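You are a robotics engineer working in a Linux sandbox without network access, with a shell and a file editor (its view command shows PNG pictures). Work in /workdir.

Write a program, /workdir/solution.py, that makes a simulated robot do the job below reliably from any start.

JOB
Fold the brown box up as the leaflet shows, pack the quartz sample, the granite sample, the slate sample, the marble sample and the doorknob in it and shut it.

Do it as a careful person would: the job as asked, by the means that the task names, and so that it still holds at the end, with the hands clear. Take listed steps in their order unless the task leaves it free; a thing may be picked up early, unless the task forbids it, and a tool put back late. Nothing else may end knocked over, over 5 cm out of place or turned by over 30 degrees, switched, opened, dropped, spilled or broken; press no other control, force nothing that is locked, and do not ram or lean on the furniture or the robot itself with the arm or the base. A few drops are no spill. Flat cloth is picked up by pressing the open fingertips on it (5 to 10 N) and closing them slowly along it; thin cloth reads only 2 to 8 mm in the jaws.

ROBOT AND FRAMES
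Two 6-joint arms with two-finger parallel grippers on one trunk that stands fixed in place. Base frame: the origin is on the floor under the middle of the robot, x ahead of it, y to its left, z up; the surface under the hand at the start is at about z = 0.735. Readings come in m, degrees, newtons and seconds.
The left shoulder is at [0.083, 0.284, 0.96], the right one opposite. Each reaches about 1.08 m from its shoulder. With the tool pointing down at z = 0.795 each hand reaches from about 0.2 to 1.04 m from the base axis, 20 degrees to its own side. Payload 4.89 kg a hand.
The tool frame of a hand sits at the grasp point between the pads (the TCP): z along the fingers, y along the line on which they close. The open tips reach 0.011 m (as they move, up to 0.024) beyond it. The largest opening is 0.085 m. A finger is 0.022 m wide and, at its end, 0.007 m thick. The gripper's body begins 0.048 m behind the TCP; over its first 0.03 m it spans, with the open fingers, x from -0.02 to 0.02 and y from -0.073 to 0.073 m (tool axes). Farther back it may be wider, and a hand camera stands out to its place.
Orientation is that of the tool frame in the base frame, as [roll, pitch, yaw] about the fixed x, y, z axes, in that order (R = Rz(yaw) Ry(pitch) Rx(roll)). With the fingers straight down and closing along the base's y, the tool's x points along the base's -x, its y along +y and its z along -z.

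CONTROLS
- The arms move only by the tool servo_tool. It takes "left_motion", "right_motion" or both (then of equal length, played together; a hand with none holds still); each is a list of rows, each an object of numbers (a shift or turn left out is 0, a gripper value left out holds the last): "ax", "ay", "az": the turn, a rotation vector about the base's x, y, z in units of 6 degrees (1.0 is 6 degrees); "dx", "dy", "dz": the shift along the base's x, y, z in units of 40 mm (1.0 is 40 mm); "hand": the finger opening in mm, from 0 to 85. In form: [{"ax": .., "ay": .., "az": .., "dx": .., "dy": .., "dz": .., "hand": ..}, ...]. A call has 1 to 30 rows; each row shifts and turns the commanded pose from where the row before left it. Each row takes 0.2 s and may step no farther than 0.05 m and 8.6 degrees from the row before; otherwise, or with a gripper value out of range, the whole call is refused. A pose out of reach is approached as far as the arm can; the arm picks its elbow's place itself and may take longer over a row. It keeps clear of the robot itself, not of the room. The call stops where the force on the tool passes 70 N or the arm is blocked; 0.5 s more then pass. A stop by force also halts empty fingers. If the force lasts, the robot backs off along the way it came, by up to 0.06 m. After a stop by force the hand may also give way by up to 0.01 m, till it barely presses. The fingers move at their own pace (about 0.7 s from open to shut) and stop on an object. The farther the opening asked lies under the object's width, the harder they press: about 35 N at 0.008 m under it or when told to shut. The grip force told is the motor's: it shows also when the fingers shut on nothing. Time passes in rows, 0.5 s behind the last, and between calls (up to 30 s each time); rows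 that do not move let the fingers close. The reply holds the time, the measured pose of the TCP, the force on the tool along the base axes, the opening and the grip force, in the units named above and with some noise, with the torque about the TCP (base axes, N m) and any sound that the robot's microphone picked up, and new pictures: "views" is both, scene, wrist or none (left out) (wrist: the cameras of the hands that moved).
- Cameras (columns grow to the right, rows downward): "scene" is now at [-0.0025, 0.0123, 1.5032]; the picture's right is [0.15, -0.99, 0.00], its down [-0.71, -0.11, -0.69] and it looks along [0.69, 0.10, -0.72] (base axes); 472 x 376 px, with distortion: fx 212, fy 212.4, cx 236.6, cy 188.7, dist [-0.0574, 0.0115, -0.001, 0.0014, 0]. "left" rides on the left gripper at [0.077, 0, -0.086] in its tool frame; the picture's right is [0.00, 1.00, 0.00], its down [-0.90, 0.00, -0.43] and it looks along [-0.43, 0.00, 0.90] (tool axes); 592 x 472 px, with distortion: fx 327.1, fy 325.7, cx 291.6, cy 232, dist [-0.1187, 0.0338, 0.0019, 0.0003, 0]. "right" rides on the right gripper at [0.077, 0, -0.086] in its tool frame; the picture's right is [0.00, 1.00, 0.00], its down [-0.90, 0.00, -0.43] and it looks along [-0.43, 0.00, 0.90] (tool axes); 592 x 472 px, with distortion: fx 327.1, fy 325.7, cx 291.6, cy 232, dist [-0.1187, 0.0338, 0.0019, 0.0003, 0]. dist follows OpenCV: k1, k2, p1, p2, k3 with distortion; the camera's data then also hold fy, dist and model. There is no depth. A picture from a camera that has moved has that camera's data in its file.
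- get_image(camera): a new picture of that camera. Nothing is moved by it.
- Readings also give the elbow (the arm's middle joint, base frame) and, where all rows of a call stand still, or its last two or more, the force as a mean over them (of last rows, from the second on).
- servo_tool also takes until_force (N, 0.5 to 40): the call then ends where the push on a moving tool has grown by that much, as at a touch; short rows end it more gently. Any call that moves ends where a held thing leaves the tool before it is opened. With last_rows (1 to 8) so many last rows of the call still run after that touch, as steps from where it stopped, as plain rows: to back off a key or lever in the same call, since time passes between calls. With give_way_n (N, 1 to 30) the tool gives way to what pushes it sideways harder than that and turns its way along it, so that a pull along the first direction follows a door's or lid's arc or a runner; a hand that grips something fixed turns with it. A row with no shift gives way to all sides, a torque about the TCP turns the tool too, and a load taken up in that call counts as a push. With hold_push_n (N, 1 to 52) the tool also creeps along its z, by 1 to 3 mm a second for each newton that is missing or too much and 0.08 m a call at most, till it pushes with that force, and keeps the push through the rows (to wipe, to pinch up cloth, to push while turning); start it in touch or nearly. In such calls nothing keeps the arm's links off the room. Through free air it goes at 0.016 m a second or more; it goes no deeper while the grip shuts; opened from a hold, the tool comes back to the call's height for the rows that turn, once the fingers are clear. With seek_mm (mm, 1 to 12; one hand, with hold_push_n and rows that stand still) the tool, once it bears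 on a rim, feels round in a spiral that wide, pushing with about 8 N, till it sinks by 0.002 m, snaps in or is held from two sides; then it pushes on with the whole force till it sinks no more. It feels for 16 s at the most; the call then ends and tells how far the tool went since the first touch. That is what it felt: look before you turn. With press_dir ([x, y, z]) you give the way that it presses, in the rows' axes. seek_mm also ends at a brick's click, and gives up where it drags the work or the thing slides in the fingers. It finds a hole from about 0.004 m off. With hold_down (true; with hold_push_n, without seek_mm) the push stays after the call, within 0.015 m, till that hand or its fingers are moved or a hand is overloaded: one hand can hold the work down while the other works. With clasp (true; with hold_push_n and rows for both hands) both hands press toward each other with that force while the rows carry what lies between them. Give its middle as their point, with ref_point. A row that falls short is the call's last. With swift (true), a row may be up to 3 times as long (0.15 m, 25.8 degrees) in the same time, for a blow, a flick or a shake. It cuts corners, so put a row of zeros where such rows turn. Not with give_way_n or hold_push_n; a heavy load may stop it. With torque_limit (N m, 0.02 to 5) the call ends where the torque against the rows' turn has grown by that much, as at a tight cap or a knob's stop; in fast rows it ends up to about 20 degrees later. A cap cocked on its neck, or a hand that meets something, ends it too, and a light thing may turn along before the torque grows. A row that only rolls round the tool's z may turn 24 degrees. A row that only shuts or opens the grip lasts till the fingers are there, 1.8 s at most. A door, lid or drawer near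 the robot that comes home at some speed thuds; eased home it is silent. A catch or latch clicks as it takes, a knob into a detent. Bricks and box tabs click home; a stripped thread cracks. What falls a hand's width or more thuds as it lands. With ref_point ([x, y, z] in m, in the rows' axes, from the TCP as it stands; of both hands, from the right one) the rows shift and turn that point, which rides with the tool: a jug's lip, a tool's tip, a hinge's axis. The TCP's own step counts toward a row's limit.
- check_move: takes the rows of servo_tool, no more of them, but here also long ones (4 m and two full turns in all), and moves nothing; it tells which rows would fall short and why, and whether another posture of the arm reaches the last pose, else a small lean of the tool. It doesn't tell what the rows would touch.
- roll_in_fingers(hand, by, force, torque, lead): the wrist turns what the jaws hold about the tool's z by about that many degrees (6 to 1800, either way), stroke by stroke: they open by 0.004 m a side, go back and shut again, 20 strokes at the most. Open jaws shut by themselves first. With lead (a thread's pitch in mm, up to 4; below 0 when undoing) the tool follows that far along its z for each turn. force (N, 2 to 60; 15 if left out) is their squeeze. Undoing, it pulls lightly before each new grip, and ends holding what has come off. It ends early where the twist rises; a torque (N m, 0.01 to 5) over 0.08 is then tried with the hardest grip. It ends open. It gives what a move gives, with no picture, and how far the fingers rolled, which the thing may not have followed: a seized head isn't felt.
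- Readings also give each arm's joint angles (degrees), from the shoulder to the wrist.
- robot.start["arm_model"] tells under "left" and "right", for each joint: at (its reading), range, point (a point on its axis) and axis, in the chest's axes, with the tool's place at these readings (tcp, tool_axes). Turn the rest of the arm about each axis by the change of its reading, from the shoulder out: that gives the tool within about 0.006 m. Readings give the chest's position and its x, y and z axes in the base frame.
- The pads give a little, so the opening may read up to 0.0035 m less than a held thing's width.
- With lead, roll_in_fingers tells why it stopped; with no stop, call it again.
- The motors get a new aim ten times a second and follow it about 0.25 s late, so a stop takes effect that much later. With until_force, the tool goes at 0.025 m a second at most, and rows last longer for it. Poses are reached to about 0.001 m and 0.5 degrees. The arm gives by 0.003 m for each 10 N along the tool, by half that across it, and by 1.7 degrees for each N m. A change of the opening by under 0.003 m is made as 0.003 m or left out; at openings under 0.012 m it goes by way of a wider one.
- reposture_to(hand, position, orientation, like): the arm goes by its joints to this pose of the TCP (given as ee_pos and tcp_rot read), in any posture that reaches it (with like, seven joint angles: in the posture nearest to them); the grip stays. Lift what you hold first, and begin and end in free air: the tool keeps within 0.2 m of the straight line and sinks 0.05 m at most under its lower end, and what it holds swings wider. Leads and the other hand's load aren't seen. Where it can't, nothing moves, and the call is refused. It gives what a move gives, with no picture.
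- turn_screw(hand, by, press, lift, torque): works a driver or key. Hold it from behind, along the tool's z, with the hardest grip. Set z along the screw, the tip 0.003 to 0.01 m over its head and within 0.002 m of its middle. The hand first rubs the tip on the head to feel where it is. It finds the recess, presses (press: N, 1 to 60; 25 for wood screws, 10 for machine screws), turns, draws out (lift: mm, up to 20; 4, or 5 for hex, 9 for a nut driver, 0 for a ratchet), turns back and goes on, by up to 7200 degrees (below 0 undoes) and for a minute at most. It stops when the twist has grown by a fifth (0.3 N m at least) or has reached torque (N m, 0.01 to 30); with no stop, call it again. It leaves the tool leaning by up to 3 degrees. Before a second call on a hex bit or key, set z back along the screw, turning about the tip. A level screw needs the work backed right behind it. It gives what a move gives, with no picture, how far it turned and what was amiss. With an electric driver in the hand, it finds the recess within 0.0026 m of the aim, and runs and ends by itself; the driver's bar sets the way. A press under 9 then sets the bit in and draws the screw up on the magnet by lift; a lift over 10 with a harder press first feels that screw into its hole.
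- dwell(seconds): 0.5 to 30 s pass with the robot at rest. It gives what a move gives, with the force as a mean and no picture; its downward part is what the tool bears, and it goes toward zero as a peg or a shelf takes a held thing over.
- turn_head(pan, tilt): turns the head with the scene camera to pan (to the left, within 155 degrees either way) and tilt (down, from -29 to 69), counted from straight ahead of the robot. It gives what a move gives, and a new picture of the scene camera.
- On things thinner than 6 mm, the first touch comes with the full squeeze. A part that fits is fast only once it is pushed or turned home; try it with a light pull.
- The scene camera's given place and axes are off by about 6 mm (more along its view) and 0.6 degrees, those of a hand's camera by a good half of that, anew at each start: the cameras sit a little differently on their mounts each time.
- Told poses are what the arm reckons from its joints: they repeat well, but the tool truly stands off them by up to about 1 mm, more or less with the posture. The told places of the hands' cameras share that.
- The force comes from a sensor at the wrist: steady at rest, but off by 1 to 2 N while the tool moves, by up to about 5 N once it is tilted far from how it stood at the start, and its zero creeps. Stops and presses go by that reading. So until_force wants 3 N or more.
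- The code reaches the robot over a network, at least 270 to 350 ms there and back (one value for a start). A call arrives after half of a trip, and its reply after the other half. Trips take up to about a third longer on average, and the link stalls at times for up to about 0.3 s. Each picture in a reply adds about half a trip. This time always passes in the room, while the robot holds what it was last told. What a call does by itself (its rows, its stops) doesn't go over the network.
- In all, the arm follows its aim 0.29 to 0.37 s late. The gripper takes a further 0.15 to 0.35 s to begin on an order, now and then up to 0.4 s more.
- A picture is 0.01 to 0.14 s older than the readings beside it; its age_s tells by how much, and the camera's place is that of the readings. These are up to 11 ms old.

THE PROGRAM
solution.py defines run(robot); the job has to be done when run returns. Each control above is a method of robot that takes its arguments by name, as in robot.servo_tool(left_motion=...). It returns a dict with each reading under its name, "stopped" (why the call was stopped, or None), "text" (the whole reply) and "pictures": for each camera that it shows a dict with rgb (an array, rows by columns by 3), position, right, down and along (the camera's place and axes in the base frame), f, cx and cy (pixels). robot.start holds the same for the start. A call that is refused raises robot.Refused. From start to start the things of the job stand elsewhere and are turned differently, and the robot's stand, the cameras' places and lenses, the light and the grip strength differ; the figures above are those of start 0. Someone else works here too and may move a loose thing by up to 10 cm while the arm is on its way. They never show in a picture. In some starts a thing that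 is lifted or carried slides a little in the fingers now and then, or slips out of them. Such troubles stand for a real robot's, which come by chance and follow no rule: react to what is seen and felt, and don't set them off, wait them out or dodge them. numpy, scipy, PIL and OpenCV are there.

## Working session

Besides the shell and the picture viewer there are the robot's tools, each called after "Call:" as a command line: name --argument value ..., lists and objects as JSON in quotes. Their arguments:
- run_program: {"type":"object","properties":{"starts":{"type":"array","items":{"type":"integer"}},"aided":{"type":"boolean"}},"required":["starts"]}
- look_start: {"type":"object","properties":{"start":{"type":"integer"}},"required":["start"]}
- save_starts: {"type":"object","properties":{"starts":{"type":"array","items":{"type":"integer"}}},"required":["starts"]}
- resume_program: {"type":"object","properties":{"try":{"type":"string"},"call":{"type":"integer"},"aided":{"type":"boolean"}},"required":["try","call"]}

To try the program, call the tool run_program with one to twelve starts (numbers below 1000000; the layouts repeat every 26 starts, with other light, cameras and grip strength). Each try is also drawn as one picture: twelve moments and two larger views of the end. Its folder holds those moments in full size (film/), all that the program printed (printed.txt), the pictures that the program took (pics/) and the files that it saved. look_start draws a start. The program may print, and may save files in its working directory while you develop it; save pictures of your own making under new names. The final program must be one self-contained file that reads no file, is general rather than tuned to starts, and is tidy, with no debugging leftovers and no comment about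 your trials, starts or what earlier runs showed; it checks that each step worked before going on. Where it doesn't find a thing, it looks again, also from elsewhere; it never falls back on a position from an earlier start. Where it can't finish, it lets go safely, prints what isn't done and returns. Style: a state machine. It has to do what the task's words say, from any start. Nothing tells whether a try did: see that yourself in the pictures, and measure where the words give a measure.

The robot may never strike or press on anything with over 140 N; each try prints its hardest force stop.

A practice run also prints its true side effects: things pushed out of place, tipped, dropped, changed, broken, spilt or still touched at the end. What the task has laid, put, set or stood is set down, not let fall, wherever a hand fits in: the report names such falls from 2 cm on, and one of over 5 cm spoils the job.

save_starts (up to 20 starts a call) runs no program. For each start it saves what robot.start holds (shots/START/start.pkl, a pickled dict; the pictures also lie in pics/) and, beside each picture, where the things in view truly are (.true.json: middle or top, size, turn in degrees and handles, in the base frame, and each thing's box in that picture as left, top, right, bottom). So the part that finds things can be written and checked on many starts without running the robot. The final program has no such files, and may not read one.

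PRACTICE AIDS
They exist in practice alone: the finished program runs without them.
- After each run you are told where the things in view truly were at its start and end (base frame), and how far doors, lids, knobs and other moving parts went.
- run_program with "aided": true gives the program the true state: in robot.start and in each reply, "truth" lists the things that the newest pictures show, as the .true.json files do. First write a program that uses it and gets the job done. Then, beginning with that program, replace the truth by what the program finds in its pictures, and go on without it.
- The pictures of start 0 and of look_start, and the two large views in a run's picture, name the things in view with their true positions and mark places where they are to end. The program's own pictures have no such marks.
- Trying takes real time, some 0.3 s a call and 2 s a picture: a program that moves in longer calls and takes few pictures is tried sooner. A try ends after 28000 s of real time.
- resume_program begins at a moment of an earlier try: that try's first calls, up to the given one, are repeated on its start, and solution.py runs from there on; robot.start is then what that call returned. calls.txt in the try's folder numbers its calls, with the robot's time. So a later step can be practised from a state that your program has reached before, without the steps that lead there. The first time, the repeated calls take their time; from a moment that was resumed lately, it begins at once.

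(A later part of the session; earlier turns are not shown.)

```bash
cd /workdir && ls && wc -l dev/src/*.py && cat dev/src/a_base.py
```

```text
dev
pics
runs
shots
solution.py
start0
  141 dev/src/a_base.py
  189 dev/src/b_hands.py
  502 dev/src/c_vision.py
  248 dev/src/d_moves.py
  561 dev/src/e_job.py
 1641 total
"""Fold the flat brown box, pack the four samples and the doorknob in it and shut it.

Lengths are in millimetres and angles in degrees. Most poses are given in the box frame: its origin is on the
table under the middle of the box's base, u points away from the robot, v toward the lid and z up.

Card springs back, so every crease is bent well past its right angle while the other hand holds the work down.
After each step a hand camera measures where the box is and how its panels stand.
"""
from collections import Counter, namedtuple
from contextlib import contextmanager
import re
import weakref

import cv2
import numpy as np
from scipy import ndimage, optimize
from scipy.spatial import KDTree
from scipy.spatial.transform import Rotation

X, Y, Z = np.eye(3)
HANDS = ('left', 'right')
TABLE_Z = 735.0


class Setback(Exception):
    """A step could not be carried out."""


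def sin(angle):
    return np.sin(np.radians(angle))


def cos(angle):
    return np.cos(np.radians(angle))


def vec(*parts):
    return np.array(parts, float)


def turned(axis, angle):
    return Rotation.from_rotvec(np.asarray(axis) * np.radians(angle)).as_matrix()


def wrapped(angle, period=360):
    return (angle + period / 2) % period - period / 2


# ------------------------------------------------------------------ the box

CARD = 3.0
WALL_TOP = 51.0
Panel = namedtuple('Panel', 'parent hinge out outline')


def both_halves(half):
    return half + [(-u, v) for u, v in reversed(half)]


def cut_pattern():
    """Each panel's parent, a point of its crease, the way it extends from there and its outline, all laid flat."""
    panels = {
        'base': Panel(None, (0, 0), (0, 1), both_halves([(76.5, -81.6), (76.5, 81.6)])),
        'front wall': Panel('base', (0, -81.6), (0, -1), both_halves([(76.5, -81.6), (76.5, -129.8)])),
        'wall top': Panel('front wall', (0, -129.8), (0, -1), both_halves([(73.5, -129.8), (73.5, -136.6)])),
        'inner wall': Panel('wall top', (0, -136.6), (0, -1), both_halves(
            [(73.5, -136.6), (70.5, -183), (58, -183), (58, -185.7), (25, -185.7), (25, -183)])),
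        'back wall': Panel('base', (0, 81.6), (0, 1), both_halves([(76.5, 81.6), (76.5, 129.7)])),
        'lid': Panel('back wall', (0, 129.7), (0, 1), both_halves([(72, 129.7), (72, 282.8)])),
        'flap': Panel('lid', (0, 282.8), (0, 1), both_halves([(66.5, 282.8), (55.5, 321.5)])),
    }
    for name, s in (('near', -1), ('far', 1)):
        side = f'{name} side'
        for panel, parent, (u, v), (du, dv), outline in (
                (side, 'base', (76.5, 0), (1, 0), [(76.5, -78.3), (124.5, -78.3), (124.5, 78.3), (76.5, 78.3)]),
                (f'{name} front ear', side, (76.5, -78.3), (0, -1),
                 [(79.5, -78.3), (79.5, -138.5), (112, -138.5), (122.5, -119), (122.5, -78.3)]),
                (f'{name} back ear', side, (76.5, 78.3), (0, 1),
                 [(79.5, 78.3), (79.5, 132.5), (112, 132.5), (122.5, 113), (122.5, 78.3)]),
                (f'{name} wing', 'lid', (72, 235), (1, 0),
                 [(72, 135), (88, 142), (102, 157), (111.5, 178), (111.5, 259), (72, 275)])):
            panels[panel] = Panel(parent, (s * u, v), (s * du, dv), [(s * a, b) for a, b in outline])
    return panels


PANELS = cut_pattern()


def reach_of(name):
    """How far a panel extends from its crease."""
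    panel = PANELS[name]
    return max(np.subtract(corner, panel.hinge) @ panel.out for corner in panel.outline)


class Crease(namedtuple('Crease', 'point out up')):
    """A point of a crease, and the panel's direction and inner normal before it is bent."""

    def direction(self, angle):
        return self.out * cos(angle) + self.up * sin(angle)

    def normal(self, angle):
        return self.up * cos(angle) - self.out * sin(angle)

    def back(self, angle, radius):
        """The point on the panel's outer face at this distance from the crease."""
        return self.point + radius * self.direction(angle) - CARD / 2 * self.normal(angle)

    def moved(self, shift):
        return self._replace(point=self.point + shift)


def placing(name, angles):
    """The turn and shift that take a panel from the flat pattern to where it stands, in the box frame."""
    panel = PANELS[name]
    if panel.parent is None:
        return np.eye(3), np.zeros(3)
    turn, shift = placing(panel.parent, angles)
    bend = turned(np.cross(vec(*panel.out, 0), Z), angles.get(name, 0))
    hinge = vec(*panel.hinge, CARD / 2)
    return turn @ bend, shift + turn @ (hinge - bend @ hinge)


def crease_of(name, angles=None):
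    panel = PANELS[name]
    turn, shift = placing(panel.parent, angles or {})
    return Crease(turn @ vec(*panel.hinge, CARD / 2) + shift, turn @ vec(*panel.out, 0), turn @ Z)


class Frame(namedtuple('Frame', 'x y yaw')):
    """A frame that lies on the table."""

    @property
    def axes(self):
        return turned(Z, self.yaw)

    def to_base(self, points):
        return np.asarray(points) @ self.axes.T + vec(self.x, self.y, TABLE_Z)

    def from_base(self, points):
        return (np.asarray(points) - vec(self.x, self.y, TABLE_Z)) @ self.axes
```

```bash
cd /workdir && cat dev/src/b_hands.py
```

```text
# ------------------------------------------------------------------ the hands

Pose = namedtuple('Pose', 'tip axes opening', defaults=[0])
DOWN = turned(Y, 180)
STILL = {'dx': 0.0}
FINGER_HALF_WIDTH = 11.0
FINGER_HALF_THICKNESS = 7.0
GIVE = 0.45                 # how far the arm yields to a push, per newton
SHUT_FINGERS = np.array([(x, side * np.interp(depth, [0, 25, 60], [6.5, 7.5, 28]), -depth)
                         for x in (-FINGER_HALF_WIDTH, FINGER_HALF_WIDTH) for side in (-1, 1) for depth in range(50)])


def leaning(right=0, back=0, yaw=0):
    """Fingers down, the wrist leaning to the right (-v) and back toward the robot (-u); yaw turns all of it."""
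    return turned(Z, yaw) @ turned(Y, -back) @ turned(X, right) @ DOWN


def finger_reach(opening):
    """How far the fingertips reach beyond the TCP: they swing on an arc."""
    return np.sqrt(57.5 ** 2 - (min(opening, 85) / 2 - 5.5) ** 2) - 33


def finger_at(point, axes, opening, side):
    """The pose that puts the tip of one finger (on side +-1 of the tool's y) at this point."""
    return Pose(point - side * opening / 2 * axes[:, 1], axes, opening)


def shifted(pose, u=0, v=0, z=0):
    return pose._replace(tip=pose.tip + vec(u, v, z))


def at_height(pose, z):
    return pose._replace(tip=vec(*pose.tip[:2], z))


class Hands:
    """Moves the fingertips along paths that are given in a frame on the table."""

    def __init__(self, robot):
        self.robot, self.reply, self.frame = robot, robot.start, Frame(0, 0, 0)
        self.aim, self.told_opening, self.clicks = {}, {}, 0
        for hand in HANDS:
            self.aim[hand] = self.tcp(hand)
            self.told_opening[hand] = min(round(self.opening(hand)), 85)

    def call(self, control, **arguments):
        self.reply = getattr(self.robot, control)(**arguments)
        self.clicks += sum(line.count('click') for line in self.reply['text'].splitlines() if line.startswith('heard'))
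        return self.reply

    def tcp(self, hand):
        axes = Rotation.from_euler('xyz', self.reply[hand + '_tcp_rot'], degrees=True).as_matrix()
        return 1000 * np.array(self.reply[hand + '_ee_pos']), axes

    def opening(self, hand):
        return 1000 * self.reply[hand + '_opening']

    def grips(self, hand):
        return self.reply[hand + '_gripper_force'] > 10 and self.opening(hand) > 4

    def force(self, hand):
        return np.array(self.reply[hand + '_ft_force']) @ self.frame.axes

    def pose(self, hand):
        """Where the hand is, with the opening that it was last told."""
        position, axes = self.tcp(hand)
        opening = self.told_opening[hand]
        tip = self.frame.from_base(position + finger_reach(opening) * axes[:, 2])
        return Pose(tip, self.frame.axes.T @ axes, opening)

    def target(self, pose):
        axes = self.frame.axes @ pose.axes
        return self.frame.to_base(pose.tip) - finger_reach(pose.opening) * axes[:, 2], axes

    def rows(self, paths, step, turn):
        """Rows that take the hands through their paths in step, and the row at which each waypoint is reached."""
        legs = {}
        for hand, path in paths.items():
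            stops = [self.aim[hand]] + [self.target(pose) for pose in path]
            legs[hand] = [(b[0] - a[0], Rotation.from_matrix(b[1] @ a[1].T).as_rotvec(degrees=True))
                          for a, b in zip(stops, stops[1:])]
        counts = np.max([[max(1, np.linalg.norm(shift) / step, np.linalg.norm(spin) / turn) for shift, spin in leg]
                         for leg in legs.values()], axis=0)
        counts = np.ceil(counts).astype(int)
        rows = {hand: [] for hand in paths}
        for hand, path in paths.items():
            opening = self.told_opening[hand]
            for pose, (shift, spin), count in zip(path, legs[hand], counts):
                row = dict(zip(('dx', 'dy', 'dz', 'ax', 'ay', 'az'), (np.r_[shift / 40, spin / 6] / count).tolist()))
                first = row if pose.opening == opening else dict(row, hand=float(pose.opening))
                rows[hand] += [first] + [row] * (count - 1)
                opening = pose.opening
        return rows, np.cumsum(counts)

    def play(self, rows, options):
        """Returns None if all rows ran as asked, else the number of the row in which they stopped, and why."""
        total = len(next(iter(rows.values())))
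        for first in range(0, total, 30):
            motions = {hand + '_motion': part[first:first + 30] for hand, part in rows.items()}
            reply = self.call('servo_tool', **motions, **options)
            if reply['stopped']:
                row = re.search(r'row (\d+)', reply['stopped'])
                return first + (int(row.group(1)) if row else 1), reply['stopped']
            if 'out of reach' in reply['text']:
                return first + 30, 'out of reach'
        return None

    def move(self, step=45, turn=8, rest=0, carrying=False, touch=None, **paths):
        """Runs through the hands' waypoints; returns False if a touch or the loss of the load ended it early."""
        for _ in range(4):
            rows, ends = self.rows(paths, step, turn)
            stop = self.play({hand: part + [STILL] * rest for hand, part in rows.items()},
                             {'until_force': touch} if touch else {})
            if stop is None:
                for hand, path in paths.items():
                    self.aim[hand], self.told_opening[hand] = self.target(path[-1]), path[-1].opening
                return True
            row, reason = stop
            leg = min(np.searchsorted(ends, row), len(ends) - 1)
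            for hand, path in paths.items():
                self.aim[hand], self.told_opening[hand] = self.tcp(hand), path[leg].opening
            if 'held thing' in reason:
                if carrying:
                    return False
            elif reason != 'out of reach':
                if touch and 'limit' not in reason:
                    return False
                break
            paths = {hand: path[leg:] for hand, path in paths.items()}
        raise Setback(reason)

    def go(self, hand, *path, **how):
        return self.move(**{hand: path}, **how)

    def settle(self, hand, *path, **how):
        """A move that ends at rest in free air, where the aim can be set right after a press."""
        self.go(hand, *path, rest=1, **how)
        if np.linalg.norm(self.aim[hand][0] - self.tcp(hand)[0]) > 1.5:
            self.aim[hand] = self.tcp(hand)

    def rise(self, hand, height):
        pose = self.pose(hand)
        self.settle(hand, at_height(pose, max(pose.tip[2], height)))

    def grip(self, hand, opening):
        self.call('servo_tool', **{hand + '_motion': [{'hand': float(opening)}]})
        self.told_opening[hand] = opening
        return self.opening(hand)

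    def wait(self, seconds):
        if seconds:
            self.call('dwell', seconds=seconds)

    def hold_down(self, hand, newtons=35):
        """Presses down from just above the card and keeps pressing until this hand moves again."""
        self.call('servo_tool', **{hand + '_motion': [STILL] * 6},
                  hold_push_n=newtons, hold_down=True, press_dir=[0, 0, -1])
        self.bear(hand)
        if self.force(hand)[2] < 0.7 * newtons:
            raise Setback(f'the {hand} hand does not bear on the card')

    def drag(self, goal, newtons=10, **presses):
        """Presses the fingertips on the card below them and slides it along until the frame lies at the goal."""
        start, change = np.array(self.frame), np.subtract(goal, self.frame)
        count = int(np.clip(max(np.hypot(*change[:2]) / 7, abs(change[2]) / 1.5), 3, 22))
        stops = [Frame(*(start + share * change)) for share in np.linspace(0, 1, count + 1)[1:]]
        paths = {hand: [pose._replace(tip=self.frame.from_base(stop.to_base(pose.tip)),
                                      axes=self.frame.axes.T @ stop.axes @ pose.axes) for stop in stops]
                 for hand, pose in presses.items()}
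        rows, _ = self.rows(paths, 45, 8)
        self.call('servo_tool', **{hand + '_motion': [STILL] * 6 + rows[hand] + [STILL] * 2 for hand in rows},
                  hold_push_n=newtons, press_dir=[0, 0, -1])
        self.frame = goal
        for hand in presses:
            self.bear(hand)

    def bear(self, hand):
        """Takes note that a press has left the arm's aim below the place where its hand is."""
        position, axes = self.tcp(hand)
        self.aim[hand] = position - GIVE * self.force(hand)[2] * Z, axes

    def picture(self, hand):
        """A picture from the hand's camera; with a grainy camera, the mean of several."""
        picture = self.robot.get_image(camera=hand)['pictures'][hand]
        rgb = picture['rgb'].astype(np.float32)
        grain = np.median(np.abs(rgb - cv2.GaussianBlur(rgb, (0, 0), 1.5))[:250]) / rgb[:250].mean()
        more = [self.robot.get_image(camera=hand)['pictures'][hand]['rgb'] for _ in range(min(3, int(8000 * grain ** 2)))]
        return dict(picture, rgb=np.mean([rgb] + more, axis=0, dtype=np.float32))
```

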